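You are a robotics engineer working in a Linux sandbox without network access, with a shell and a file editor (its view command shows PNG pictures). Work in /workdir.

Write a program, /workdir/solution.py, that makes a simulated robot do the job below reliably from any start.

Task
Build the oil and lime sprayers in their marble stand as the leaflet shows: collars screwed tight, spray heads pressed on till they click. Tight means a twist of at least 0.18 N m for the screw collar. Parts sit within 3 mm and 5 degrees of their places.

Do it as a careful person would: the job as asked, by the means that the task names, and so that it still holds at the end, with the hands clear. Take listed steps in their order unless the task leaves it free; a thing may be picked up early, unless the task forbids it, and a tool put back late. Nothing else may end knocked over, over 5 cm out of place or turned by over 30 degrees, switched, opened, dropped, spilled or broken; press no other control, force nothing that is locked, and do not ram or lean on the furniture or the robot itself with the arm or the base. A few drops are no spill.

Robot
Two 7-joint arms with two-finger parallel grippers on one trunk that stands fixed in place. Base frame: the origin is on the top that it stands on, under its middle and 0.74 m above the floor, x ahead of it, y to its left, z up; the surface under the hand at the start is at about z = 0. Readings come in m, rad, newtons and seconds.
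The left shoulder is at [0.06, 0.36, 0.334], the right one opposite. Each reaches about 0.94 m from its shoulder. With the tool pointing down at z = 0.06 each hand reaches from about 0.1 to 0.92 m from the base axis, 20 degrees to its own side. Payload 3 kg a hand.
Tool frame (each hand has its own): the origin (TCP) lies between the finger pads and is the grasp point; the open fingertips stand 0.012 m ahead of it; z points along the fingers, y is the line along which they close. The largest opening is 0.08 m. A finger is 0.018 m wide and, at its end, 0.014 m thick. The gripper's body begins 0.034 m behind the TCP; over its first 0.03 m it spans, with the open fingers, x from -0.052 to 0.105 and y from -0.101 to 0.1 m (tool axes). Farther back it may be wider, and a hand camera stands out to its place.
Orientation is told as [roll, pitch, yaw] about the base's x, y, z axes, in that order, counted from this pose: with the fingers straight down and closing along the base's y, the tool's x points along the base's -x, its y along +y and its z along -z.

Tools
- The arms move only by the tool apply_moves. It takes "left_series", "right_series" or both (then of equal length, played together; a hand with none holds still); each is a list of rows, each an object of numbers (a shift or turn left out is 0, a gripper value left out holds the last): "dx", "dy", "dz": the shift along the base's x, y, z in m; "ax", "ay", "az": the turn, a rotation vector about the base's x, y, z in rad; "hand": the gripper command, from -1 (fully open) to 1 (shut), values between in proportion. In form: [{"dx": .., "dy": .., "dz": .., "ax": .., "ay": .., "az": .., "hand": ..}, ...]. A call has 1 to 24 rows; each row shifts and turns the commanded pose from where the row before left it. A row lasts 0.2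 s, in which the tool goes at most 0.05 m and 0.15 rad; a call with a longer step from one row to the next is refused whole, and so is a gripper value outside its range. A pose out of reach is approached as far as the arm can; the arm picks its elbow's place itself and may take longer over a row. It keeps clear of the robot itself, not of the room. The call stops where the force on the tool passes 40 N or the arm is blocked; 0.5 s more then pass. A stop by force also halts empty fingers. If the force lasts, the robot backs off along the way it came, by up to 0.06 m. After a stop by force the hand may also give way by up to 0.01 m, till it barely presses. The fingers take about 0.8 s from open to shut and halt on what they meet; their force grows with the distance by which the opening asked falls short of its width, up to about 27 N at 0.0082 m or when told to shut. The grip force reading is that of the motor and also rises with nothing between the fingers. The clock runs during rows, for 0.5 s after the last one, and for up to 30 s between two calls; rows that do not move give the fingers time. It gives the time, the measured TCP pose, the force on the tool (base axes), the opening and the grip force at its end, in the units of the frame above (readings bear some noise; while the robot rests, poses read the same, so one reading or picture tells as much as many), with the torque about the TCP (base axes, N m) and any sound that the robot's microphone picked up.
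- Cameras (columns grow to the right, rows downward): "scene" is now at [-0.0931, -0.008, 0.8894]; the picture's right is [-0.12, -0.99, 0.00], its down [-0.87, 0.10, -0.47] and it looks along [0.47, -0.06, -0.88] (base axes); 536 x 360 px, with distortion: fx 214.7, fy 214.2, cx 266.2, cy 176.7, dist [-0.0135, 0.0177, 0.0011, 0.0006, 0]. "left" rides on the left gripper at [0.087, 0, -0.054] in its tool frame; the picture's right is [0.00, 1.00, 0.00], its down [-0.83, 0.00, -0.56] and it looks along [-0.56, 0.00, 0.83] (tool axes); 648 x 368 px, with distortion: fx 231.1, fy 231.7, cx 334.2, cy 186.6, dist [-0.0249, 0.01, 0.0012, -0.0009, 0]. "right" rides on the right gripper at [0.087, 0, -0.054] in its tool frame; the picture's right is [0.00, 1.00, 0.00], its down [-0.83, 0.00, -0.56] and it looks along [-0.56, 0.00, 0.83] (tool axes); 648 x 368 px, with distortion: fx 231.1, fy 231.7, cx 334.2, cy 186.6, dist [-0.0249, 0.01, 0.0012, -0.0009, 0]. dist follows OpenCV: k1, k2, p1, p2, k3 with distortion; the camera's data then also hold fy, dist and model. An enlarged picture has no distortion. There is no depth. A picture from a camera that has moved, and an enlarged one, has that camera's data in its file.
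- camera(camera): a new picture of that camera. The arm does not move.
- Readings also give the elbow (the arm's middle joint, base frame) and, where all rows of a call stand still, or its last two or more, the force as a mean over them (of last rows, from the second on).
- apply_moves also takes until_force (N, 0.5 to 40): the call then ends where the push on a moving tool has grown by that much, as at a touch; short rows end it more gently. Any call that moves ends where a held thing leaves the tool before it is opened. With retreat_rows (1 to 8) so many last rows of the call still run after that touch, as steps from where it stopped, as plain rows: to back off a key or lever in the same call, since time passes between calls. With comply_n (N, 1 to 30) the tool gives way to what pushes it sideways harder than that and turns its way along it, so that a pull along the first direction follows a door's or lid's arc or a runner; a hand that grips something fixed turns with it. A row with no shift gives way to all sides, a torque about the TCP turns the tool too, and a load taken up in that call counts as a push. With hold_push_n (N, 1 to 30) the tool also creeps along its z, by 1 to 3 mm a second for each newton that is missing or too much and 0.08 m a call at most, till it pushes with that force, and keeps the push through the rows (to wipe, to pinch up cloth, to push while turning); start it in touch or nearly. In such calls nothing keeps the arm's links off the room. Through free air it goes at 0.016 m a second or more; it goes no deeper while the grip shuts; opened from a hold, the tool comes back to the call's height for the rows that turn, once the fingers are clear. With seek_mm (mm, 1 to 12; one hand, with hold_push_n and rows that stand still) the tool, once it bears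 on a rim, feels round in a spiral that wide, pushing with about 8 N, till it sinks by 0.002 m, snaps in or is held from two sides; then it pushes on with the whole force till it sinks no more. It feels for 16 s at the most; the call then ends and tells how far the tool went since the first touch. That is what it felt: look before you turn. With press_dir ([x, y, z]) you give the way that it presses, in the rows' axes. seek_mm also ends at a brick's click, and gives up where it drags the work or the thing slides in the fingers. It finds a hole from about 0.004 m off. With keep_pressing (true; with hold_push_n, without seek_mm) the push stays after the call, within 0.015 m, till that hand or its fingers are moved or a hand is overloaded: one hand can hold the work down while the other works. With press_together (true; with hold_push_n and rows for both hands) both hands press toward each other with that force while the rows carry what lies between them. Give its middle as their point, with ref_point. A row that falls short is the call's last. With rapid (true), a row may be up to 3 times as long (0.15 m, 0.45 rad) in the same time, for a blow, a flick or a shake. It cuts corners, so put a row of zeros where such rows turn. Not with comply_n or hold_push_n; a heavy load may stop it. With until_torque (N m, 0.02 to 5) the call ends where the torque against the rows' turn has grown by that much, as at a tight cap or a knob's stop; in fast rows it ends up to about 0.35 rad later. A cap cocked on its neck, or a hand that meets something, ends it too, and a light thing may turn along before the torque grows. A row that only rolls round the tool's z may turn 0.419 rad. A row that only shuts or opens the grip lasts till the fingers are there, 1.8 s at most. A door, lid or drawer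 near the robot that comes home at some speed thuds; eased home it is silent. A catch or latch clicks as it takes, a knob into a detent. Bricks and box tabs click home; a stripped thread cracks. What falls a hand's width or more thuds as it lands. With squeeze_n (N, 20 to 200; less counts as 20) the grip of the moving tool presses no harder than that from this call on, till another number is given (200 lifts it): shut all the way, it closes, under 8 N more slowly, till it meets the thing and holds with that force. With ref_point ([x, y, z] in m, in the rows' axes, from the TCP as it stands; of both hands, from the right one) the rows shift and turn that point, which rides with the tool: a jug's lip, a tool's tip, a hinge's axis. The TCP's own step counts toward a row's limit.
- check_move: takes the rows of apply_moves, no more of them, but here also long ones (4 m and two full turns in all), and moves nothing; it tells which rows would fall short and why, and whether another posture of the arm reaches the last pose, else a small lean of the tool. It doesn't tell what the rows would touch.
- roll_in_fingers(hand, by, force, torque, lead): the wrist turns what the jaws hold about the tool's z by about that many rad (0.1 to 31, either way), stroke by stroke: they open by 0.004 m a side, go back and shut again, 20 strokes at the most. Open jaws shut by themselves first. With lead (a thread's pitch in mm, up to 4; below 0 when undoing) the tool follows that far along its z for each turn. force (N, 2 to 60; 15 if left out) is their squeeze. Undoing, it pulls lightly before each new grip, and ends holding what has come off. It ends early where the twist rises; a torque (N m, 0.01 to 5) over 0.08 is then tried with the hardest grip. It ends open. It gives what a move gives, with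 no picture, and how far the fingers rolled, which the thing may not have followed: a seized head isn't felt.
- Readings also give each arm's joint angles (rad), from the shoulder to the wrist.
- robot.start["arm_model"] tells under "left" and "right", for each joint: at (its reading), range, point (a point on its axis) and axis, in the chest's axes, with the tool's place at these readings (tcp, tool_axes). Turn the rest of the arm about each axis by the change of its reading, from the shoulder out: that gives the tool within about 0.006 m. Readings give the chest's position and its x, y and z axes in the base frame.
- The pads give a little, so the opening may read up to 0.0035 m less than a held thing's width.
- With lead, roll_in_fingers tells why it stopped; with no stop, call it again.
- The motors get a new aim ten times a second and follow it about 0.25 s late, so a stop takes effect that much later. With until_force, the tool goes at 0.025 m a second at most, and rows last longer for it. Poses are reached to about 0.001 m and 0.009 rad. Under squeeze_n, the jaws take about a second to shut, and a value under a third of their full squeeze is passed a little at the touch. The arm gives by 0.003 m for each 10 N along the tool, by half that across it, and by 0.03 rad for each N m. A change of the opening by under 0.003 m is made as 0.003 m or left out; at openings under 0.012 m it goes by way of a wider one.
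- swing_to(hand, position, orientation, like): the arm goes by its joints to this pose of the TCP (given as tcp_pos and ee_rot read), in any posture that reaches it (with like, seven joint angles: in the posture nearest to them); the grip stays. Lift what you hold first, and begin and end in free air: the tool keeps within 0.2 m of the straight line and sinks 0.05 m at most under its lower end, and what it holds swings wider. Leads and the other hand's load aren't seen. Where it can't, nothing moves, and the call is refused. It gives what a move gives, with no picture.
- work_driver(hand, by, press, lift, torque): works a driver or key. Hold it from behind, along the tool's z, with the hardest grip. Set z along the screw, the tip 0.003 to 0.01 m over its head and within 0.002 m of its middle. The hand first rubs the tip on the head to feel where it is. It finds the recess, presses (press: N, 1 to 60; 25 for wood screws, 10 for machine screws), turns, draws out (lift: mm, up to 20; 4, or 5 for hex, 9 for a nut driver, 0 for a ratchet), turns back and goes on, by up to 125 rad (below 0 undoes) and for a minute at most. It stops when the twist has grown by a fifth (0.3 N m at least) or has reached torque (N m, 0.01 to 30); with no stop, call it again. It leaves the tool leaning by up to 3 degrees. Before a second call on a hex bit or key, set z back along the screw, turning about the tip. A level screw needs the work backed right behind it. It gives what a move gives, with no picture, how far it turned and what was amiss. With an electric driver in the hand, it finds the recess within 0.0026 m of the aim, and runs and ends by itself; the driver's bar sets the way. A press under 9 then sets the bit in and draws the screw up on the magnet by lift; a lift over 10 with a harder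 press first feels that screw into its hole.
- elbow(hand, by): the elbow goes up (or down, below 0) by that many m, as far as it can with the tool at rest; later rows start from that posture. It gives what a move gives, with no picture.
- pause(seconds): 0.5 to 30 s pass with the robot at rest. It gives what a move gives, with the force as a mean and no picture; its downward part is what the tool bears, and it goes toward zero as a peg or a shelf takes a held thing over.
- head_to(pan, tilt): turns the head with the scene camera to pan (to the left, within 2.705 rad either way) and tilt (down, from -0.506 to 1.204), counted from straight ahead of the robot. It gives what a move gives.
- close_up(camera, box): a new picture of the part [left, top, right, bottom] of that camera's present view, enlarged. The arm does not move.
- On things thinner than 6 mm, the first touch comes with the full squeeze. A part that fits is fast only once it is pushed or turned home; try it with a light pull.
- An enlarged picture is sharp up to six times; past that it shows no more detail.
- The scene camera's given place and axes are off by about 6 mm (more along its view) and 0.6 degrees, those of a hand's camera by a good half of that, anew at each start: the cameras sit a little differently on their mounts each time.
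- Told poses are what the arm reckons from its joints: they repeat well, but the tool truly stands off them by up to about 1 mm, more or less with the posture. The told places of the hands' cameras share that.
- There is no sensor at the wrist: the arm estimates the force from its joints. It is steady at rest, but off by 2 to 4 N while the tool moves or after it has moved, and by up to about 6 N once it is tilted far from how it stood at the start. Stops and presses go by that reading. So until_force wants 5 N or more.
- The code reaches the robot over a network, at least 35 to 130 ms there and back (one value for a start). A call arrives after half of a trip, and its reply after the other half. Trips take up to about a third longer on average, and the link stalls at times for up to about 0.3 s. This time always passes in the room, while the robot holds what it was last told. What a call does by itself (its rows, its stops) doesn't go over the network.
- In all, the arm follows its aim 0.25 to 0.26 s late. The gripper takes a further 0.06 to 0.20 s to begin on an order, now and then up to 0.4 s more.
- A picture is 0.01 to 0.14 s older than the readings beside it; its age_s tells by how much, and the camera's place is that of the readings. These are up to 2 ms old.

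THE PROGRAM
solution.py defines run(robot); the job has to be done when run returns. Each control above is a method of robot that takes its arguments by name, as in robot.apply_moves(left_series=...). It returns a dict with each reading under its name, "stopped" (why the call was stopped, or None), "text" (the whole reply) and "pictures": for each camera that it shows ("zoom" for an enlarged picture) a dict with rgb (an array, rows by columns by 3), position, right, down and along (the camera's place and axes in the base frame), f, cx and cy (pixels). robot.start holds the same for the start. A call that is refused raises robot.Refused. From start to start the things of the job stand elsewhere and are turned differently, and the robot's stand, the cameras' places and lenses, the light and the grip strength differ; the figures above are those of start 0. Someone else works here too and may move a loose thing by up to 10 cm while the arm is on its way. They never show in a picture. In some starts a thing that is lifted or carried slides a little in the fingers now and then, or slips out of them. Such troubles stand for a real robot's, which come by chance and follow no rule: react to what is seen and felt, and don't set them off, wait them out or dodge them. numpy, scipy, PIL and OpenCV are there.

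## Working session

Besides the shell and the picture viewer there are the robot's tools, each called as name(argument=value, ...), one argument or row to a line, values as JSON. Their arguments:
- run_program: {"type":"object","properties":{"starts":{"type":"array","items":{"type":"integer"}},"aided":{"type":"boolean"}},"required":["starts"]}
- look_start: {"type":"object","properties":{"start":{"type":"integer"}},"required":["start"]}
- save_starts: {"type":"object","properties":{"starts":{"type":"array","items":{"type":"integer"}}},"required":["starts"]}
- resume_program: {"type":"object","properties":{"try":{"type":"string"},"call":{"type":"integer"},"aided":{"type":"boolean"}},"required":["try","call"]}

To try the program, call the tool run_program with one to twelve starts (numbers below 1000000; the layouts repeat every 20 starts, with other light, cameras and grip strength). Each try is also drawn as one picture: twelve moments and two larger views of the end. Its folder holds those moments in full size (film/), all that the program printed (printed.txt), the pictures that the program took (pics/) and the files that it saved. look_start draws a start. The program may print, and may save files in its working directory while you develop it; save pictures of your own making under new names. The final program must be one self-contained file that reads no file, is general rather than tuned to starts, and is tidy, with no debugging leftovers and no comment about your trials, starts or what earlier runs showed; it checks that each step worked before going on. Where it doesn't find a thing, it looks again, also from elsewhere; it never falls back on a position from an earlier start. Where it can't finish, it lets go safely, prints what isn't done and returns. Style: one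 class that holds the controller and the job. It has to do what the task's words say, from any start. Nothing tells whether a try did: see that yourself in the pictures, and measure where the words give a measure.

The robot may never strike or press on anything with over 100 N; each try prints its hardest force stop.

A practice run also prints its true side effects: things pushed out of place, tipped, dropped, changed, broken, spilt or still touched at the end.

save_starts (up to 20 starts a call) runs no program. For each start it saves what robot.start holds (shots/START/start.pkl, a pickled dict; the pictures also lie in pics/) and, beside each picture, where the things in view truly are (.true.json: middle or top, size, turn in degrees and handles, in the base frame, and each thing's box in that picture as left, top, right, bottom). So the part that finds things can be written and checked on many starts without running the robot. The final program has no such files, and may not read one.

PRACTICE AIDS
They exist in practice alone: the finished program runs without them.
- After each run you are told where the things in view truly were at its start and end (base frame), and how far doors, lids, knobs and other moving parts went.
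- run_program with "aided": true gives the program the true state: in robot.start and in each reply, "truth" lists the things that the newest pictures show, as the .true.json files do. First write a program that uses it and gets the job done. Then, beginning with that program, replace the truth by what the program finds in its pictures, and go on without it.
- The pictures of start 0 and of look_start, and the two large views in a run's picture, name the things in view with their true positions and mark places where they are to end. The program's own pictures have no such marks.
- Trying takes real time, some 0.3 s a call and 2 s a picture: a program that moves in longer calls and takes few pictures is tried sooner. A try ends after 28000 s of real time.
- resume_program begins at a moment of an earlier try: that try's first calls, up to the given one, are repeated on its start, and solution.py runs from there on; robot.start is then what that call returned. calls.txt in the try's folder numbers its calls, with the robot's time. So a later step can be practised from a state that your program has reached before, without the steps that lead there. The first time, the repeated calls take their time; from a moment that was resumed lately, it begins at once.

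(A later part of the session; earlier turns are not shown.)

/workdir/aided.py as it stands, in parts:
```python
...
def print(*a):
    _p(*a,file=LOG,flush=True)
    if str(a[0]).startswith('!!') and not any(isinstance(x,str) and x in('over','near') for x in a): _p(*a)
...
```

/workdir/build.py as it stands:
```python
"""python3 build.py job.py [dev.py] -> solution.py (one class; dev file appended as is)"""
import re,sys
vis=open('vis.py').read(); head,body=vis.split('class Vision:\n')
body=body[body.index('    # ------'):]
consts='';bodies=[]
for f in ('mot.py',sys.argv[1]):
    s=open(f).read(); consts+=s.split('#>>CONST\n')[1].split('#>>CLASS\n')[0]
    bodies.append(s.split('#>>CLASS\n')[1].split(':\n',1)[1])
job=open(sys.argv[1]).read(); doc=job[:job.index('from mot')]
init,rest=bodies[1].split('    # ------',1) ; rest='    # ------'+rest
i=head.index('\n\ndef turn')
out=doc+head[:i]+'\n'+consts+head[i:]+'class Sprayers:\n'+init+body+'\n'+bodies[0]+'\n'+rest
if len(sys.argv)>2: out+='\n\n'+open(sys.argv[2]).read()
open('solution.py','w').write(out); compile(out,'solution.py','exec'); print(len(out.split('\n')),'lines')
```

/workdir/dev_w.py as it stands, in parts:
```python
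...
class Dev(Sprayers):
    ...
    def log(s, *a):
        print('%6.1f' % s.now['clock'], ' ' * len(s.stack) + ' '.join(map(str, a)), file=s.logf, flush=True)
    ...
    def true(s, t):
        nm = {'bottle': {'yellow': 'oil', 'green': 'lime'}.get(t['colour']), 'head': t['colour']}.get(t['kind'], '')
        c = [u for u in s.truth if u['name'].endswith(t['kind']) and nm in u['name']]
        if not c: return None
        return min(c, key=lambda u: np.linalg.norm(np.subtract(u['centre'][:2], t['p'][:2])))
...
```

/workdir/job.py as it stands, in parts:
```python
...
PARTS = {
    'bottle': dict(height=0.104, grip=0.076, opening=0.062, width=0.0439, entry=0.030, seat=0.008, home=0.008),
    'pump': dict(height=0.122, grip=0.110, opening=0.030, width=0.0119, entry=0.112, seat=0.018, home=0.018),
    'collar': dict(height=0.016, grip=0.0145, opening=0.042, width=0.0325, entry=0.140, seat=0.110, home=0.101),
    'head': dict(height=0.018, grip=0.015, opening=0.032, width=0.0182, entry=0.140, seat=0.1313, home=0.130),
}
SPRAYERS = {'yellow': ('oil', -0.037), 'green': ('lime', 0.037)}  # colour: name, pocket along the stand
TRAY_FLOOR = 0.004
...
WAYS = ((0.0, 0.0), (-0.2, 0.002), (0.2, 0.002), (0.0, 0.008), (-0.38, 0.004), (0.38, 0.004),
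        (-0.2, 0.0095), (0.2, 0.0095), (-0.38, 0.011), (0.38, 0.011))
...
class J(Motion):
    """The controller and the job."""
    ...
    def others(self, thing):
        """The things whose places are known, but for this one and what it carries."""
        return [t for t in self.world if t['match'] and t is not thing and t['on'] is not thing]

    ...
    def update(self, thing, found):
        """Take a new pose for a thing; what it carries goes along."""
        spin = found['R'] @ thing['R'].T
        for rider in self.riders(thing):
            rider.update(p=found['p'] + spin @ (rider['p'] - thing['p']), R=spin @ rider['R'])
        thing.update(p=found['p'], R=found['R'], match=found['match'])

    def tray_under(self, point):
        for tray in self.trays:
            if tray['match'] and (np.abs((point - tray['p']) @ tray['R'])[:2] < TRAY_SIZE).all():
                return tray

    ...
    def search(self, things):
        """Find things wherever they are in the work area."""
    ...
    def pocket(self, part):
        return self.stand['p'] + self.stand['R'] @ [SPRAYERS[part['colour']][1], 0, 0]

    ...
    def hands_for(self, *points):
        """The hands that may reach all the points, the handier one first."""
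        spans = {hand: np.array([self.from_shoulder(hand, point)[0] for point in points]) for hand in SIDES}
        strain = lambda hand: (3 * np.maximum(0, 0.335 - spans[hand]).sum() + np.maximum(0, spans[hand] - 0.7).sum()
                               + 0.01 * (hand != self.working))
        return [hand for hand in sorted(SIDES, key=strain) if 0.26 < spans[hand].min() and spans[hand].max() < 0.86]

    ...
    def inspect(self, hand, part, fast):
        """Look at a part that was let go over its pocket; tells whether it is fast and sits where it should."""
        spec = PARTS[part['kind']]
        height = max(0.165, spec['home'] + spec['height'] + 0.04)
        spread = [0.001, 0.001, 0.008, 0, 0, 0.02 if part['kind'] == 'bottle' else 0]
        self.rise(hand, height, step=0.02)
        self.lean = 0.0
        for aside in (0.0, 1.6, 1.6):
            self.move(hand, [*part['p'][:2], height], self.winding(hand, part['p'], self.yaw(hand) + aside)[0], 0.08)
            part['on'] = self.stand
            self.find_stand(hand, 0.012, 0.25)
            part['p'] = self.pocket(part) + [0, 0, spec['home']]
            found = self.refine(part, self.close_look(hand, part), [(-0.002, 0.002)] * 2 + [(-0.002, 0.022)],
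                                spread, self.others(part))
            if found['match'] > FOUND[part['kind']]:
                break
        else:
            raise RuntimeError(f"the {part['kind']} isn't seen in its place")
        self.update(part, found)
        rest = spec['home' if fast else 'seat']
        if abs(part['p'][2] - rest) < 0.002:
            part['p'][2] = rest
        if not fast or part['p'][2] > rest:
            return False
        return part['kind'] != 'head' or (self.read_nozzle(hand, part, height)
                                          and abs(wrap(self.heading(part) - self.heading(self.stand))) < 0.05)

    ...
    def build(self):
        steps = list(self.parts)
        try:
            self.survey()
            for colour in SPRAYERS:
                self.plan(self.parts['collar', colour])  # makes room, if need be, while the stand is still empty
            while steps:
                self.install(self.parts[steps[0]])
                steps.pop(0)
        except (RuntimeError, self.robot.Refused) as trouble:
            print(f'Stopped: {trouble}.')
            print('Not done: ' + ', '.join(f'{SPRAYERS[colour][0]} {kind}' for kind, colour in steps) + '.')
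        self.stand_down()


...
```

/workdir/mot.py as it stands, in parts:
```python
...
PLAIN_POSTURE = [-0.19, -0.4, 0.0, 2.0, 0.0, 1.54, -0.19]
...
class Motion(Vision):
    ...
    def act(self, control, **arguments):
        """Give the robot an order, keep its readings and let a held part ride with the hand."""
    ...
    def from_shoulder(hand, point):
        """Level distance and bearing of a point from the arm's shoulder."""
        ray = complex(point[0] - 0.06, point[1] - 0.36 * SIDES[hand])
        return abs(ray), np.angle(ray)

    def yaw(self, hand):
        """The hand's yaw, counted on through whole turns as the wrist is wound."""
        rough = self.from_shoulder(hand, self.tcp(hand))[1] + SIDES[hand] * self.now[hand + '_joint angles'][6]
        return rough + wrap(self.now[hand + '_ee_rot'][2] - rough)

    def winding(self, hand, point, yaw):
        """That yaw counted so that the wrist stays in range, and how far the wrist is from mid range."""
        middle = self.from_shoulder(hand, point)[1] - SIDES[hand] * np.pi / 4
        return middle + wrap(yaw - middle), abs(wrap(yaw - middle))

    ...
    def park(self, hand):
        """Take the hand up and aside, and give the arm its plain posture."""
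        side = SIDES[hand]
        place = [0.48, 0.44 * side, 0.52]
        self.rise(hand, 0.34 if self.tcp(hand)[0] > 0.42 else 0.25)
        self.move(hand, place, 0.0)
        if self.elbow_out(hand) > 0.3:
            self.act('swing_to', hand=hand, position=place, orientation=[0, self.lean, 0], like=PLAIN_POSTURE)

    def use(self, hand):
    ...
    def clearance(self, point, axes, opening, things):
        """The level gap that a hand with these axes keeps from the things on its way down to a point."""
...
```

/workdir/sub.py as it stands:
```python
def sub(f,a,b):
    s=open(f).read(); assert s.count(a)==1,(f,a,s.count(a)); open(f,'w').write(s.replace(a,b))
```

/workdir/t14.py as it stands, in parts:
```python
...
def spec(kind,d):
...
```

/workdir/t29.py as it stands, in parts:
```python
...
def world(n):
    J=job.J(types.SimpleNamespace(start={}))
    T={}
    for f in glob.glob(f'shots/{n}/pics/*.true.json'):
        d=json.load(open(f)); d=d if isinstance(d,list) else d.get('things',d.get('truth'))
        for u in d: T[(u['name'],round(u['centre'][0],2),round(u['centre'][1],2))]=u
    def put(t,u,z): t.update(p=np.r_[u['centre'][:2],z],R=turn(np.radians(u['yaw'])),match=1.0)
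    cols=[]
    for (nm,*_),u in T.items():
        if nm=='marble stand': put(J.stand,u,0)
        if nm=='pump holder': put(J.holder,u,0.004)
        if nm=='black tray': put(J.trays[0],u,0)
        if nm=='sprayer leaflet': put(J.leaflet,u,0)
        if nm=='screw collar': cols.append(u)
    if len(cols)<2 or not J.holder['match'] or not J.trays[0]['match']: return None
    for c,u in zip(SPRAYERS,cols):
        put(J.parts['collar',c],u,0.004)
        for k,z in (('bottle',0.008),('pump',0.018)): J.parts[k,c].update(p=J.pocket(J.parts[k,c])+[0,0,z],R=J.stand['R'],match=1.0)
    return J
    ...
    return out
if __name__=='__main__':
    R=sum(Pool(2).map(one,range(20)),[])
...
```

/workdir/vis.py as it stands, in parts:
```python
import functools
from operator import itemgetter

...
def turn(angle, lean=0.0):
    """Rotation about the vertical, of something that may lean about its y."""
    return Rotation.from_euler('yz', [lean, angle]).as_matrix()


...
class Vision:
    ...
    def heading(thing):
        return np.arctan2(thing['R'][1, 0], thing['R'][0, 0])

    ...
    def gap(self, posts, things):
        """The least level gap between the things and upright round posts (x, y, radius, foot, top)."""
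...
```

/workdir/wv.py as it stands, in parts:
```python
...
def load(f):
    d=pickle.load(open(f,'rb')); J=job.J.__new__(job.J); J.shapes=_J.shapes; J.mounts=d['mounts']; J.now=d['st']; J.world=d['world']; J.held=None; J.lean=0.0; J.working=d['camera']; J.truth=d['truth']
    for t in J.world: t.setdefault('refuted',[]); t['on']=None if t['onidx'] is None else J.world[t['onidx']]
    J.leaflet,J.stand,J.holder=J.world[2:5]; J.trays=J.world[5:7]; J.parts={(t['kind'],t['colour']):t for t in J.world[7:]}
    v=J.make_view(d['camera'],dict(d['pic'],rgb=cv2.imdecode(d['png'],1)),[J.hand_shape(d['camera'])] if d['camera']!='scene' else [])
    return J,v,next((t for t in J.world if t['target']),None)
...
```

run_program(
  starts=[72,73,74,75,76,77,78,79,64,70],
  aided=true,
)

```text
start 72: the program ran to its end; ended at 623 s after 330 calls; force stops 0; side effects: none; picture: runs/036_start72/film.png
truly, at the start (base frame, m): marble stand middle [0.314, -0.088, 0.015], turned 52.0 degrees; oil sprayer bottle middle [0.365, 0.17, 0.056], turned -90.0 degrees; spray pump middle [0.363, -0.265, 0.074], turned -92.0 degrees; lime juice bottle middle [0.365, 0.08, 0.056], turned -90.0 degrees; spray pump middle [0.36, -0.337, 0.074], turned -92.0 degrees; screw collar middle [0.273, -0.257, 0.012], turned -92.0 degrees; yellow spray head middle [0.277, 0.085, 0.013], turned -90.0 degrees; screw collar middle [0.27, -0.337, 0.012], turned -92.0 degrees; green spray head middle [0.277, 0.165, 0.013], turned -90.0 degrees; sprayer leaflet middle [0.559, -0.018, 0.133], turned -92.0 degrees; pump holder middle [0.362, -0.301, 0.056], turned -92.0 degrees; orange napkin middle [0.464, -0.525, 0.019], its own corners [[0.527, -0.49, 0.018], [0.559,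 -0.611, 0.021], [0.444, -0.645, 0.001], [0.387, -0.42, 0.001]], 38% lying open; grey tray middle [0.325, 0.125, 0.007], turned -90.0 degrees; black tray middle [0.317, -0.299, 0.007], turned -92.0 degrees
truly, at the end (base frame, m): marble stand middle [0.315, -0.088, 0.015], turned 49.0 degrees; oil sprayer bottle middle [0.29, -0.116, 0.06], turned -130.0 degrees; spray pump middle [0.339, -0.059, 0.079], turned -37.0 degrees; lime juice bottle middle [0.339, -0.059, 0.06], turned -131.0 degrees; screw collar middle [0.29, -0.116, 0.109], turned -114.0 degrees; yellow spray head middle [0.29, -0.116, 0.139], turned 49.0 degrees; screw collar middle [0.339, -0.059, 0.109], turned 151.0 degrees; green spray head middle [0.339, -0.059, 0.139], turned 48.0 degrees

start 73: the program ran to its end; ended at 740 s after 411 calls; force stops 0; side effects: none; picture: runs/036_start73/film.png
truly, at the start (base frame, m): marble stand middle [0.27, 0.07, 0.015], turned 167.0 degrees; oil sprayer bottle middle [0.315, 0.32, 0.056], turned -90.0 degrees; spray pump middle [0.317, -0.111, 0.074], turned -94.0 degrees; lime juice bottle middle [0.315, 0.23, 0.056], turned -90.0 degrees; spray pump middle [0.312, -0.183, 0.074], turned -94.0 degrees; screw collar middle [0.228, -0.101, 0.012], turned -94.0 degrees; yellow spray head middle [0.227, 0.235, 0.013], turned -90.0 degrees; screw collar middle [0.222, -0.18, 0.012], turned -94.0 degrees; green spray head middle [0.227, 0.315, 0.013], turned -90.0 degrees; sprayer leaflet middle [0.524, 0.064, 0.133], turned -86.0 degrees; pump holder middle [0.315, -0.147, 0.056], turned -94.0 degrees; orange napkin middle [0.414, -0.375, 0.019], its own corners [[0.476, -0.34, 0.018], [0.509, -0.461, 0.021],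 [0.394, -0.495, 0.001], [0.337, -0.27, 0.001]], 38% lying open; black tray middle [0.27, -0.144, 0.007], turned -94.0 degrees; grey tray middle [0.275, 0.275, 0.007], turned -90.0 degrees
truly, at the end (base frame, m): marble stand middle [0.27, 0.07, 0.015], turned 167.0 degrees; oil sprayer bottle middle [0.306, 0.062, 0.06], turned -102.0 degrees; spray pump middle [0.234, 0.079, 0.079], turned -104.0 degrees; lime juice bottle middle [0.233, 0.078, 0.06], turned -102.0 degrees; spray pump middle [0.306, 0.062, 0.079], turned -84.0 degrees; screw collar middle [0.306, 0.062, 0.109], turned 102.0 degrees; yellow spray head middle [0.306, 0.062, 0.139], turned 168.0 degrees; screw collar middle [0.233, 0.078, 0.109], turned -88.0 degrees; green spray head middle [0.234, 0.079, 0.139], turned 170.0 degrees
389 collar look_round; 420 collar make_fast; 424 collar inspect; 617 head inspect;

start 74: the program ran to its end; ended at 740 s after 367 calls; force stops 0; side effects: none; picture: runs/036_start74/film.png
truly, at the start (base frame, m): marble stand middle [0.36, 0.037, 0.015], turned -173.0 degrees; oil sprayer bottle middle [0.36, 0.261, 0.056], turned -92.0 degrees; spray pump middle [0.364, -0.151, 0.074], turned -93.0 degrees; lime juice bottle middle [0.357, 0.171, 0.056], turned -92.0 degrees; spray pump middle [0.36, -0.223, 0.074], turned -93.0 degrees; screw collar middle [0.274, -0.141, 0.012], turned -93.0 degrees; yellow spray head middle [0.269, 0.18, 0.013], turned -92.0 degrees; screw collar middle [0.27, -0.221, 0.012], turned -93.0 degrees; green spray head middle [0.272, 0.26, 0.013], turned -92.0 degrees; sprayer leaflet middle [0.572, -0.031, 0.133], turned -92.0 degrees; pump holder middle [0.362, -0.187, 0.056], turned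 -93.0 degrees; orange napkin middle [0.464, -0.425, 0.019], its own corners [[0.526, -0.39, 0.018], [0.559, -0.511, 0.021], [0.444, -0.545, 0.001], [0.387, -0.32, 0.001]], 38% lying open; black tray middle [0.317, -0.184, 0.007], turned -93.0 degrees; grey tray middle [0.319, 0.218, 0.007], turned -92.0 degrees
truly, at the end (base frame, m): marble stand middle [0.36, 0.037, 0.015], turned -173.0 degrees; oil sprayer bottle middle [0.397, 0.042, 0.06], turned -83.0 degrees; spray pump middle [0.323, 0.034, 0.079], turned -81.0 degrees; lime juice bottle middle [0.323, 0.033, 0.06], turned -83.0 degrees; spray pump middle [0.397, 0.042, 0.079], turned -80.0 degrees; screw collar middle [0.397, 0.042, 0.109], turned 115.0 degrees; yellow spray head middle [0.397, 0.042, 0.139], turned -174.0 degrees; screw collar middle [0.323, 0.033, 0.109], turned -124.0 degrees; green spray head middle [0.323, 0.034, 0.139], turned -174.0 degrees
648 head inspect;

start 75: the program ran to its end; ended at 634 s after 337 calls; force stops 0; side effects: none; picture: runs/036_start75/film.png
truly, at the start (base frame, m): marble stand middle [0.358, 0.031, 0.015], turned -128.0 degrees; oil sprayer bottle middle [0.365, 0.27, 0.056], turned -90.0 degrees; spray pump middle [0.357, -0.17, 0.074], turned -90.0 degrees; lime juice bottle middle [0.365, 0.18, 0.056], turned -90.0 degrees; spray pump middle [0.357, -0.242, 0.074], turned -90.0 degrees; screw collar middle [0.267, -0.166, 0.012], turned -90.0 degrees; yellow spray head middle [0.277, 0.185, 0.013], turned -90.0 degrees; screw collar middle [0.267, -0.246, 0.012], turned -90.0 degrees; green spray head middle [0.277, 0.265, 0.013], turned -90.0 degrees; sprayer leaflet middle [0.577, 0.04, 0.133], turned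 -89.0 degrees; grey tray middle [0.325, 0.225, 0.007], turned -90.0 degrees; pump holder middle [0.357, -0.206, 0.056], turned -90.0 degrees; orange napkin middle [0.464, -0.425, 0.019], its own corners [[0.526, -0.39, 0.018], [0.559, -0.511, 0.021], [0.444, -0.545, 0.001], [0.387, -0.32, 0.001]], 38% lying open
truly, at the end (base frame, m): marble stand middle [0.358, 0.03, 0.015], turned -129.0 degrees; oil sprayer bottle middle [0.381, 0.059, 0.06], turned -39.0 degrees; spray pump middle [0.334, 0.003, 0.079], turned -131.0 degrees; lime juice bottle middle [0.334, 0.002, 0.06], turned -130.0 degrees; spray pump middle [0.382, 0.06, 0.079], turned 141.0 degrees; screw collar middle [0.381, 0.059, 0.109], turned 163.0 degrees; yellow spray head middle [0.382, 0.06, 0.139], turned -129.0 degrees; screw collar middle [0.334, 0.002, 0.109], turned -119.0 degrees; green spray head middle [0.334, 0.003, 0.139], turned -131.0 degrees
536 head look_round;

start 76: the program ran to its end; ended at 620 s after 321 calls; force stops 0; side effects: none; picture: runs/036_start76/film.png
truly, at the start (base frame, m): marble stand middle [0.35, -0.099, 0.015], turned 150.0 degrees; oil sprayer bottle middle [0.352, 0.15, 0.056], turned -81.0 degrees; spray pump middle [0.371, -0.269, 0.074], turned -98.0 degrees; lime juice bottle middle [0.367, 0.061, 0.056], turned -81.0 degrees; spray pump middle [0.361, -0.34, 0.074], turned -98.0 degrees; screw collar middle [0.282, -0.253, 0.012], turned -98.0 degrees; yellow spray head middle [0.279, 0.052, 0.013], turned -81.0 degrees; screw collar middle [0.271, -0.332, 0.012], turned -98.0 degrees; green spray head middle [0.266, 0.131, 0.013], turned -81.0 degrees; sprayer leaflet middle [0.578, -0.07, 0.133], turned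 -87.0 degrees; orange napkin middle [0.464, -0.525, 0.019], its own corners [[0.527, -0.49, 0.018], [0.559, -0.611, 0.021], [0.444, -0.645, 0.001], [0.387, -0.42, 0.001]], 38% lying open; pump holder middle [0.366, -0.304, 0.056], turned -98.0 degrees; black tray middle [0.321, -0.298, 0.007], turned -98.0 degrees; grey tray middle [0.32, 0.099, 0.007], turned -81.0 degrees
truly, at the end (base frame, m): marble stand middle [0.35, -0.099, 0.015], turned 150.0 degrees; oil sprayer bottle middle [0.383, -0.118, 0.06], turned -119.0 degrees; spray pump middle [0.318, -0.081, 0.079], turned -118.0 degrees; lime juice bottle middle [0.318, -0.081, 0.06], turned -29.0 degrees; spray pump middle [0.383, -0.118, 0.079], turned -116.0 degrees; screw collar middle [0.383, -0.118, 0.109], turned 81.0 degrees; yellow spray head middle [0.383, -0.118, 0.139], turned 153.0 degrees; screw collar middle [0.318, -0.081, 0.109], turned -107.0 degrees; green spray head middle [0.318, -0.081, 0.139], turned 150.0 degrees

start 77: the program ran to its end; ended at 716 s after 434 calls; force stops 0; side effects: none; picture: runs/036_start77/film.png
truly, at the start (base frame, m): marble stand middle [0.294, -0.011, 0.015], turned -169.0 degrees; oil sprayer bottle middle [0.299, 0.22, 0.056], turned -88.0 degrees; spray pump middle [0.32, -0.219, 0.074], turned -90.0 degrees; lime juice bottle middle [0.302, 0.13, 0.056], turned -88.0 degrees; spray pump middle [0.32, -0.291, 0.074], turned -90.0 degrees; screw collar middle [0.23, -0.215, 0.012], turned -90.0 degrees; yellow spray head middle [0.214, 0.132, 0.013], turned -88.0 degrees; screw collar middle [0.23, -0.295, 0.012], turned -90.0 degrees; green spray head middle [0.211, 0.212, 0.013], turned -88.0 degrees;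 sprayer leaflet middle [0.527, -0.118, 0.133], turned -91.0 degrees; grey tray middle [0.26, 0.174, 0.007], turned -88.0 degrees; orange napkin middle [0.414, -0.475, 0.019], its own corners [[0.477, -0.44, 0.018], [0.509, -0.561, 0.021], [0.394, -0.595, 0.001], [0.337, -0.37, 0.001]], 38% lying open; pump holder middle [0.32, -0.255, 0.056], turned -90.0 degrees
truly, at the end (base frame, m): marble stand middle [0.291, -0.014, 0.015], turned -168.0 degrees; oil sprayer bottle middle [0.328, -0.006, 0.06], turned -77.0 degrees; spray pump middle [0.327, -0.006, 0.079], turned -77.0 degrees; lime juice bottle middle [0.255, -0.021, 0.06], turned -77.0 degrees; spray pump middle [0.255, -0.021, 0.079], turned -78.0 degrees; screw collar middle [0.328, -0.006, 0.109], turned 122.0 degrees; yellow spray head middle [0.327, -0.006, 0.139], turned -169.0 degrees; screw collar middle [0.255, -0.021, 0.109], turned -118.0 degrees; green spray head middle [0.255, -0.021, 0.139], turned -168.0 degrees

start 78: the program ran to its end; ended at 618 s after 321 calls; force stops 0; side effects: none; picture: runs/036_start78/film.png
truly, at the start (base frame, m): marble stand middle [0.226, 0.067, 0.015], turned 31.0 degrees; oil sprayer bottle middle [0.314, 0.304, 0.056], turned -90.0 degrees; spray pump middle [0.323, -0.105, 0.074], turned -93.0 degrees; lime juice bottle middle [0.315, 0.214, 0.056], turned -90.0 degrees; spray pump middle [0.32, -0.177, 0.074], turned -93.0 degrees; screw collar middle [0.234, -0.097, 0.012], turned -93.0 degrees; yellow spray head middle [0.227, 0.219, 0.013], turned -90.0 degrees; screw collar middle [0.23, -0.177, 0.012], turned -93.0 degrees; green spray head middle [0.226, 0.299, 0.013], turned -90.0 degrees; sprayer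 leaflet middle [0.512, 0.017, 0.133], turned -93.0 degrees; grey tray middle [0.275, 0.259, 0.007], turned -90.0 degrees; pump holder middle [0.322, -0.141, 0.056], turned -93.0 degrees
truly, at the end (base frame, m): marble stand middle [0.227, 0.068, 0.015], turned 29.0 degrees; oil sprayer bottle middle [0.195, 0.05, 0.06], turned -61.0 degrees; spray pump middle [0.259, 0.085, 0.079], turned -58.0 degrees; lime juice bottle middle [0.259, 0.085, 0.06], turned -61.0 degrees; spray pump middle [0.196, 0.05, 0.079], turned -55.0 degrees; screw collar middle [0.195, 0.05, 0.109], turned -44.0 degrees; yellow spray head middle [0.196, 0.05, 0.139], turned 29.0 degrees; screw collar middle [0.259, 0.085, 0.109], turned 133.0 degrees; green spray head middle [0.259, 0.085, 0.139], turned 29.0 degrees

start 79: the program ran to its end; ended at 670 s after 338 calls; force stops 0; side effects: none; picture: runs/036_start79/film.png
truly, at the start (base frame, m): marble stand middle [0.249, -0.09, 0.015], turned 158.0 degrees; oil sprayer bottle middle [0.317, 0.167, 0.056], turned -90.0 degrees; spray pump middle [0.302, -0.253, 0.074], turned -84.0 degrees; lime juice bottle middle [0.317, 0.077, 0.056], turned -90.0 degrees; spray pump middle [0.31, -0.324, 0.074], turned -84.0 degrees; screw collar middle [0.212, -0.259, 0.012], turned -84.0 degrees; yellow spray head middle [0.229, 0.082, 0.013], turned -90.0 degrees; screw collar middle [0.221, -0.338, 0.012], turned -84.0 degrees; green spray head middle [0.229, 0.162, 0.013], turned -90.0 degrees; sprayer leaflet middle [0.525, -0.096, 0.133], turned -90.0 degrees; pump holder middle [0.306, -0.288, 0.056], turned -84.0 degrees; orange napkin middle [0.414, -0.525, 0.019], its own corners [[0.476, -0.49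, 0.018], [0.509, -0.611, 0.021], [0.394, -0.645, 0.001], [0.337, -0.42, 0.001]], 38% lying open; black tray middle [0.261, -0.293, 0.007], turned -84.0 degrees; grey tray middle [0.277, 0.122, 0.007], turned -90.0 degrees
truly, at the end (base frame, m): marble stand middle [0.248, -0.091, 0.015], turned 156.0 degrees; oil sprayer bottle middle [0.282, -0.106, 0.06], turned -113.0 degrees; spray pump middle [0.282, -0.106, 0.079], turned -113.0 degrees; lime juice bottle middle [0.214, -0.076, 0.06], turned -113.0 degrees; spray pump middle [0.214, -0.076, 0.079], turned -116.0 degrees; screw collar middle [0.282, -0.106, 0.109], turned 88.0 degrees; yellow spray head middle [0.282, -0.106, 0.139], turned 159.0 degrees; screw collar middle [0.214, -0.076, 0.109], turned -106.0 degrees; green spray head middle [0.214, -0.076, 0.139], turned 157.0 degrees

start 64: the program ran to its end; ended at 720 s after 430 calls; force stops 0; side effects: none; picture: runs/036_start64/film.png
truly, at the start (base frame, m): marble stand middle [0.28, -0.024, 0.015], turned 99.0 degrees; oil sprayer bottle middle [0.315, 0.22, 0.056], turned -90.0 degrees; spray pump middle [0.303, -0.195, 0.074], turned -73.0 degrees; lime juice bottle middle [0.315, 0.13, 0.056], turned -90.0 degrees; spray pump middle [0.325, -0.264, 0.074], turned -73.0 degrees; screw collar middle [0.216, -0.218, 0.012], turned -73.0 degrees; screw collar middle [0.24, -0.294, 0.012], turned -73.0 degrees; sprayer leaflet middle [0.521, -0.009, 0.133], turned -89.0 degrees; pump holder middle [0.314, -0.229, 0.056], turned -73.0 degrees; orange napkin middle [0.414, -0.475, 0.019], its own corners [[0.476, -0.44, 0.018], [0.509, -0.561, 0.021], [0.394, -0.595, 0.001], [0.337, -0.37, 0.001]], 38%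 lying open; black tray middle [0.271, -0.243, 0.007], turned -73.0 degrees; grey tray middle [0.275, 0.175, 0.007], turned -90.0 degrees
truly, at the end (base frame, m): marble stand middle [0.277, -0.025, 0.015], turned 93.0 degrees; oil sprayer bottle middle [0.279, -0.061, 0.06], turned -87.0 degrees; spray pump middle [0.28, -0.062, 0.079], turned -82.0 degrees; lime juice bottle middle [0.275, 0.013, 0.06], turned -87.0 degrees; spray pump middle [0.275, 0.012, 0.079], turned -176.0 degrees; screw collar middle [0.279, -0.061, 0.109], turned -69.0 degrees; yellow spray head middle [0.28, -0.062, 0.139], turned 95.0 degrees; screw collar middle [0.275, 0.013, 0.109], turned -165.0 degrees; green spray head middle [0.275, 0.012, 0.139], turned 93.0 degrees
603 head inspect; 689 head inspect;

start 70: the program ran to its end; ended at 648 s after 321 calls; force stops 0; side effects: none; picture: runs/036_start70/film.png
truly, at the start (base frame, m): marble stand middle [0.297, 0.01, 0.015], turned 136.0 degrees; oil sprayer bottle middle [0.364, 0.261, 0.056], turned -95.0 degrees; spray pump middle [0.371, -0.152, 0.074], turned -92.0 degrees; lime juice bottle middle [0.356, 0.171, 0.056], turned -95.0 degrees; spray pump middle [0.368, -0.224, 0.074], turned -92.0 degrees; screw collar middle [0.281, -0.144, 0.012], turned -92.0 degrees; yellow spray head middle [0.269, 0.183, 0.013], turned -95.0 degrees; screw collar middle [0.278, -0.224, 0.012], turned -92.0 degrees; green spray head middle [0.276, 0.263, 0.013], turned -95.0 degrees; sprayer leaflet middle [0.566, -0.017, 0.133], turned -89.0 degrees; pump holder middle [0.369, -0.188, 0.056], turned -92.0 degrees; orange napkin middle [0.464, -0.425, 0.019], its own corners [[0.526, -0.39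, 0.018], [0.559, -0.511, 0.021], [0.444, -0.545, 0.001], [0.387, -0.32, 0.001]], 38% lying open; black tray middle [0.324, -0.186, 0.007], turned -92.0 degrees; grey tray middle [0.32, 0.219, 0.007], turned -95.0 degrees
truly, at the end (base frame, m): marble stand middle [0.297, 0.011, 0.015], turned 135.0 degrees; oil sprayer bottle middle [0.323, -0.016, 0.06], turned -43.0 degrees; lime juice bottle middle [0.271, 0.036, 0.06], turned -134.0 degrees; spray pump middle [0.271, 0.036, 0.079], turned -47.0 degrees; screw collar middle [0.271, 0.036, 0.109], turned -116.0 degrees; yellow spray head middle [0.324, -0.016, 0.139], turned 136.0 degrees; screw collar middle [0.323, -0.016, 0.109], turned 59.0 degrees; green spray head middle [0.271, 0.036, 0.139], turned 136.0 degrees
```

```bash
cd /workdir && cat > hy.sh <<'EOF'
#!/bin/bash
# head yaw trace: est yaw(err) through the stages
for f in "$@"; do awk -v f=${f:5:11} '
/==== head/{if(s)print s; s=f" "$4; h=1}
h&&/(read_nozzle|check_grip|inspect) (True|False)/&&/deg/{ n=split($0,a,"deg"); m=split(a[1],b," "); split(a[2],c,"]"); split(c[2],d," "); tag=($0~/read_nozzle/)?"R":($0~/check_grip/)?"C":"I"; s=s" "tag b[m]"("d[1]")"; if(tag=="C"){split($0,e,"held"); sub(/w.*/,"",e[2]); gsub(/ +/," ",e[2]); hh=e[2]}}
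h&&/upd stand/{n=split($0,a,"deg"); m=split(a[1],b," "); st=b[m]}
h&&/ press /{s=s" "hh" stand"st" P"}
END{print s}' $f; done
EOF
chmod +x hy.sh; ./hy.sh runs/036*/log.txt
```

```text
036_start64 yellow R-90(0.0) C-90(0.0) C93(-0.2)  [ 0.2 0.3 -15.4]  stand93 P R98(0.3) I98(0.3) R98(-0.1)  [ 0.2 0.3 -15.4]  stand93 P R95(-0.2) I95(-0.2)
036_start64 green R-90(0.5) C-90(0.5) C93(0.1)  [ 0. 0.1 -14.7]  stand93 P R89(-0.8) I89(-0.8) R89(-0.5)  [ 0. 0.1 -14.7]  stand93 P R93(-0.4) I93(-0.4)
036_start70 yellow R-95(0.0) C-95(0.0) C135(0.2)  [ 1.1 -0. -14.9]  stand135 P R136(0.1) I136(0.1)
036_start70 green R-96(-0.5) C-96(-0.5) C135(-0.8)  [ 0.5 0. -14.8]  stand135 P R136(0.3) I136(0.3)
036_start72 yellow R-90(-0.5) C-90(-0.5) C48(-0.6)  [ -0.6 0.1 -15.8]  stand48 P R47(-1.5) I47(-1.5)
036_start72 green R-91(-1.0) C-91(-1.1) C48(-0.8)  [ 0.8 0.4 -15.2]  stand48 P R47(-0.9) I47(-0.9)
036_start73 yellow R-90(0.0) C-90(0.1) C167(-0.6)  [ 0.2 -0.4 -14.5]  stand167 P R171(0.6) I171(0.6) R170(0.1)  [ 0.2 -0.4 -14.5]  stand167 P R168(-0.1) I168(-0.1)
036_start73 green R-90(0.0) C-90(-0.1) C167(0.3)  [ 0.9 -0.3 -15.3]  stand167 P R170(0.1) I170(0.1)
036_start74 yellow R-92(-0.5) C-92(0.5) C-174(0.4)  [ -0.9 0.6 -15.1]  stand-173 P R-173(0.9) I-173(0.9)
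036_start74 green R-92(-0.5) C-92(-0.5) C-172(4.6)  [ -0.7 0.9 -16.8]  stand-173 P R-177(0.7) I-177(0.7) R-178(0.2)  [ -0.7 0.9 -16.8]  stand-173 P R-174(-0.2) I-174(-0.2)
036_start75 yellow R-90(-0.5) R-94(-0.5) C-94(-0.5) C-129(-0.3)  [ -0.5 -0.1 -14.7]  stand-129 P R-129(0.3) I-129(0.3)
036_start75 green R-90(-0.5) C-90(-0.5) C-130(-0.9)  [ -0.1 0.2 -15.1]  stand-129 P R-130(0.6) I-130(0.6)
036_start76 yellow R-82(-0.5) C-82(-1.5) C151(-1.3)  [ -0. -0.5 -15.1]  stand150 P R153(-0.3) I153(-0.3)
036_start76 green R-81(0.0) C-81(-0.0) C150(-1.1)  [ 0.5 0.3 -14.5]  stand150 P R150(0.4) I150(0.4)
036_start77 yellow R-88(0.5) C-87(0.6) C-169(0.4)  [ -0.6 0.1 -14.7]  stand-168 P R-169(-0.3) I-169(-0.3)
036_start77 green R-88(0.5) C-87(-0.4) C-168(0.2)  [ -1. -0.1 -15.3]  stand-168 P R-168(0.1) I-168(0.1)
036_start78 yellow R-90(0.5) C-90(0.5) C28(0.4)  [ -0.8 -0.7 -15.5]  stand29 P R28(-0.7) I28(-0.7)
036_start78 green R-90(0.5) C-90(0.5) C29(-0.1)  [ -0.2 -0.5 -14.8]  stand29 P R29(0.4) I29(0.4)
036_start79 yellow R-90(-0.5) C-90(-0.5) C156(-1.0)  [ -0.3 0.4 -15.5]  stand156 P R159(-0.1) I159(-0.1)
036_start79 green R-90(-0.5) C-91(-0.5) C156(-0.0)  [ -0.1 0.4 -15.3]  stand156 P R157(-0.1) I157(-0.1)
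```

```bash
cd /workdir && for f in $(grep -l "left the tool" runs/0[23]*/log.txt); do echo $f; awk '/upd bottle\/y/{last=$0} /left the tool/{print last; f=1} f&&/upd bottle\/y/{print; exit} f&&/check_grip/{print}' $f | cut -c1-140 | tr -s ' '; done
cat > ms.py <<'EOF'
"""match margins by stage from logs"""
import re,glob,sys,collections,numpy as np
R=collections.defaultdict(list); N=collections.Counter()
for f in sum((glob.glob('runs/%s*/log.txt'%a) for a in sys.argv[1:]),[]):
    stage=''
    for l in open(f):
        m=re.search(r'look \d+_(\w+?)_(bottle|pump|collar|head|left|right|scene)',l)
        if m: stage=m[1]; part=m[2]; first=True; continue
        m=re.search(r'(upd|NOT LOCATED|check_grip True) (\w+)/.* m(\d\.\d\d)',l)
        if m and (stage!='look_round' or m[2]==part or (part=='pump' and m[2]=='holder')):
            if m[1]=='NOT LOCATED': N[stage,m[2]]+=1
            else: R[stage,m[2]].append(float(m[3]))
for k in sorted(set(R)|set(N)): print('%-13s %-8s n%4d'%(*k,len(R[k])),np.percentile(R[k] or [0],[0,3,50]).round(2),'not located',N[k] or '')
EOF
python3 ms.py 029 030 036
```

```text
runs/022_start21/log.txt
 70.3 upd bottle/y at [365.2 269.3 4. ] 0deg m0.82 ERR [ 0.2 -0.7 0. ] 0.0
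 80.5 !! check_grip False bottle/y at [364.8 269.3 70.6] 0deg m0.82 ERR [-0.2 -0.7 66.6] 0.0 held [ 0.1 0.5 -76.2] w 0.0
 82.6 !! check_grip False bottle/y at [364.8 269.2 170.2] 0deg m0.82 ERR [ -0.2 -0.8 166.2] 0.0 held [ 0.1 0.5 -76.2] w 0.0
 82.6 !! check_grip False bottle/y at [364.8 269.2 170.2] 0deg m0.82 ERR [ -0.2 -0.8 166.2] 0.0 held [ 0.1 0.5 -76.2] w 0.0
 90.1 upd bottle/y at [366.2 265.5 4. ] -3deg m0.54 ERR [-0.8 -3.5 0. ] 1.1
runs/027_start50/log.txt
 77.5 upd bottle/y at [364.1 261. 4. ] -4deg m0.78 ERR [0.1 0. 0. ] 0.9
 87.7 !! check_grip False bottle/y at [364.4 260.6 80.7] -4deg m0.78 ERR [ 0.4 -0.4 76.7] 1.0 held [ -0.6 -0.4 -75.5] w 0.0
 90.0 upd bottle/y at [362.8 265.1 4. ] 3deg m0.66 ERR [0.8 0.1 0. ] 0.4
runs/029_start58/log.txt
 81.2 upd bottle/y at [314.9 303.6 4. ] -0deg m0.84 ERR [ 0.9 -0.4 0. ] -0.1
 89.8 !! check_grip False bottle/y at [315.4 303.7 94.1] -0deg m0.84 ERR [ 1.4 -0.3 90.1] -0.0 held [ 0.1 0.1 -75.2] w 0.0
 92.2 upd bottle/y at [321.6 296.1 4. ] -5deg m0.70 ERR [ 0.6 -0.9 0. ] -0.9
runs/030_start60/log.txt
 74.1 upd bottle/y at [363.6 169.5 4. ] 0deg m0.81 ERR [-1.4 -0.5 0. ] 0.0
 82.6 !! check_grip False bottle/y at [362. 169.7 71.1] -0deg m0.81 ERR [-3. -0.3 67.1] -0.1 held [ -0.3 -0.3 -76.3] w 5.5
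 84.9 upd bottle/y at [361.9 169.1 4. ] 1deg m0.76 ERR [-1.1 -0.9 0. ] 0.2
runs/031_start68/log.txt
 73.2 upd bottle/y at [365.3 270.6 4. ] 0deg m0.78 ERR [0.3 0.6 0. ] 0.0
 83.7 !! check_grip False bottle/y at [366.7 270.5 70.8] -0deg m0.78 ERR [ 1.7 0.5 66.8] -0.3 held [-14.6 0.2 -76.3] w 0.0
 86.2 upd bottle/y at [362.6 271.9 4. ] -1deg m0.79 ERR [ 0.6 -0.1 0. ] 0.4
calibrate     stand    n  60 [0.71 0.73 0.78] not located 
carry         stand    n 230 [0.58 0.64 0.78] not located 
check_gripC   bottle   n 127 [0.43 0.47 0.65] not located 
check_gripC   collar   n 118 [0.61 0.69 0.8 ] not located 
check_gripC   head     n 108 [0.75 0.79 0.89] not located 
check_gripC   pump     n 116 [0.43 0.48 0.57] not located 
draw_tray     tray     n   7 [0.65 0.65 0.77] not located 
graspC        bottle   n  61 [0.63 0.66 0.78] not located 
graspC        collar   n  60 [0.66 0.72 0.83] not located 2
graspC        head     n  58 [0.7  0.75 0.83] not located 2
graspC        pump     n  58 [0.55 0.6  0.68] not located 
inspect       stand    n 234 [0.57 0.64 0.76] not located 
inspectC      bottle   n  58 [0.65 0.66 0.75] not located 
inspectC      collar   n  60 [0.74 0.76 0.82] not located 
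inspectC      head     n  58 [0.78 0.79 0.87] not located 
inspectC      pump     n  58 [0.53 0.55 0.64] not located 
look_round    bottle   n  87 [0.4  0.57 0.74] not located 6
look_round    collar   n  96 [0.65 0.67 0.78] not located 2
look_round    head     n  95 [0.48 0.54 0.71] not located 10
look_round    holder   n  58 [0.66 0.67 0.76] not located 
read_nozzleC  head     n 207 [0.69 0.77 0.88] not located 3
search        bottle   n 120 [0.42 0.44 0.52] not located 1
search        collar   n 120 [0.7  0.72 0.77] not located 
search        head     n 124 [0.49 0.49 0.62] not located 12
search        holder   n  60 [0.62 0.62 0.65] not located 
search        stand    n  60 [0.62 0.63 0.68] not located 
search        tray     n 120 [0.51 0.54 0.71] not located 
survey        leaflet  n  60 [0.63 0.63 0.75] not located 
target        pump     n 110 [0.46 0.52 0.64] not located 
```

```bash
cd /workdir && python3 - <<'EOF'
from sub import sub
sub('job.py',"self.heading(self.stand))) < 0.05)","self.heading(self.stand))) < 0.04)")
sub('job.py','''        else:
            raise RuntimeError(f"the {part['kind']} isn't seen in its place")
''','''        else:
            part.update(p=np.r_[part['p'][:2], TRAY_FLOOR], on=None)
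            self.search([part])
            return False
''')
sub('mot.py','''            self.act('swing_to', hand=hand, position=place, orientation=[0, self.lean, 0], like=PLAIN_POSTURE)
''','''            with contextlib.suppress(self.robot.Refused):
                self.act('swing_to', hand=hand, position=place, orientation=[0, self.lean, 0], like=PLAIN_POSTURE)
''')
sub('vis.py',"import functools\n","import contextlib\nimport functools\n")
sub('job.py',"except (RuntimeError, self.robot.Refused) as trouble:","except Exception as trouble:")
EOF
cat > t32.py <<'EOF'
"""coverage for moved heads/bottles"""
from t29 import *
def one(a):
    n,kind=a; J=job.J(types.SimpleNamespace(start={})); T={}
    for f in glob.glob(f'shots/{n}/pics/*.true.json'):
        d=json.load(open(f)); d=d if isinstance(d,list) else d.get('things',d.get('truth'))
        for u in d: T[u['name']]=u
    def put(t,u,z): t.update(p=np.r_[u['centre'][:2],z],R=turn(np.radians(u['yaw'])),match=1.0)
    if 'grey tray' not in T: return []
    put(J.stand,T['marble stand'],0); put(J.trays[0],T['grey tray'],0); put(J.leaflet,T['sprayer leaflet'],0); tr=J.trays[0]
    for c,s in (('yellow',1),('green',-1)):
        J.parts['head',c].update(p=tr['p']+tr['R']@[0.04*s,-0.048,0.004],R=tr['R'],match=1.0)
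        if kind=='bottle': J.parts['bottle',c].update(p=tr['p']+tr['R']@[-0.045*s,0.04,0.004],R=tr['R'],match=1.0)
        else:
            for k,z in (('bottle',0.008),('pump',0.018)): J.parts[k,c].update(p=J.pocket(J.parts[k,c])+[0,0,z],R=J.stand['R'],match=1.0)
    rng=np.random.default_rng(n); out=[]; spec=PARTS[kind]
    for c in SPRAYERS:
        t=J.parts[kind,c]; p0=t['p'].copy(); k=0
        for _ in range(400):
            r,a=rng.uniform(0.02,0.1),rng.uniform(0,7); p=p0+[r*np.cos(a),r*np.sin(a),0]
            if J.tray_under(p) is None or J.gap(np.array([[*p[:2],0.0095 if kind=='head' else 0.026,0.004,0.02]]),J.others(t))<0.004: continue
            k+=1
            if k>15: break
            t['p']=p; way=None; oth=J.others(t); y0=J.heading(t)+rng.uniform(-0.3,0.3)
            for i,(lean,hi) in enumerate(WAYS if kind=='head' else WAYS[:1]):
                src=p+[0,0,spec['grip']+hi]
                for yaw in y0+np.radians(np.arange(0,360,7.5 if kind=='head' else 90)):
                    ax=turn(yaw,lean); wr=src+ax[:,2]*0.2
                    if any(0.31<J.from_shoulder(h,wr)[0]<0.78 and J.winding(h,src,yaw)[1]<2.7 for h in J.hands_for(src,J.pocket(t))) and J.clearance(src,ax,spec['opening'],oth)>0.001: way=i; break
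                if way is not None: break
            out.append((n,way,*(p[:2]*1e3).round()))
        t['p']=p0
    return out
if __name__=='__main__':
  for kind in ('head','bottle'):
    R=sum(Pool(2).map(one,[(n,kind) for n in range(20)]),[])
    print(kind,len(R),sorted(collections.Counter(str(WAYS[r[1]]) if r[1] is not None else 'none' for r in R).items(),key=lambda x:-x[1]))
    print([(r[0],int(r[2]),int(r[3])) for r in R if r[1] is None])
EOF
python3 t32.py
```

```text
head 480 [('(0.0, 0.0)', 461), ('(0.0, 0.008)', 13), ('(-0.2, 0.002)', 3), ('(-0.2, 0.0095)', 2), ('(0.2, 0.002)', 1)]
[]
bottle 480 [('(0.0, 0.0)', 480)]
[]
```

```bash
cd /workdir && ls && wc -l vis.py mot.py job.py dev.py build.py
```

```text
aided.py
ba.py
build.py
collect.py
cols.pkl
dev.py
dev_w.py
exp1.py
hy.sh
job.py
job_v1.bak
lib0.py
mont.py
mot.py
mot_v1.bak
mounts.pkl
ms.py
my
pics
pk.py
runs
sec.sh
shots
side.py
sol_dev.bak
solution.py
start0
sub.py
t1.py
t10.py
t11.py
t12.py
t13.py
t14.py
t15.py
t16.py
t17.py
t18.py
t19.py
t2.py
t20.py
t21.py
t22.py
t23.py
t24.py
t25.py
t26.py
t27.py
t28.py
t29.py
t3.py
t30.py
t31.py
t32.py
t4.py
t5.py
t6.py
t7.py
t8.py
t9.py
t_check.py
top.py
tv.py
vis.py
wm.py
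wv.py
ctx3: dims fixed, leaflet/arm base shapes, gap/has_room, nozzle_turn added to vis.py (+-1deg). job.py = full job; dev.py = logging wrapper (python3 build.py job.py dev.py); final: python3 build.py job.py
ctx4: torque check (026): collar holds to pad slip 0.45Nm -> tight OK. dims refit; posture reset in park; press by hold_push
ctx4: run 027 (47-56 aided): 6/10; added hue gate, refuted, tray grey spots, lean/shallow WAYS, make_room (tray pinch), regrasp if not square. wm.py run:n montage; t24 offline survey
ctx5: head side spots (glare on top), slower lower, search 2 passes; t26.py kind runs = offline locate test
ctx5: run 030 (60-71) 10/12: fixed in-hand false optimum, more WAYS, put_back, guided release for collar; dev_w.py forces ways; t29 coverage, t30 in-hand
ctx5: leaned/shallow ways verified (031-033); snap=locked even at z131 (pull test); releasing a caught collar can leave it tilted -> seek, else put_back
  405 vis.py
  164 mot.py
  591 job.py
   69 dev.py
   14 build.py
 1243 total
```

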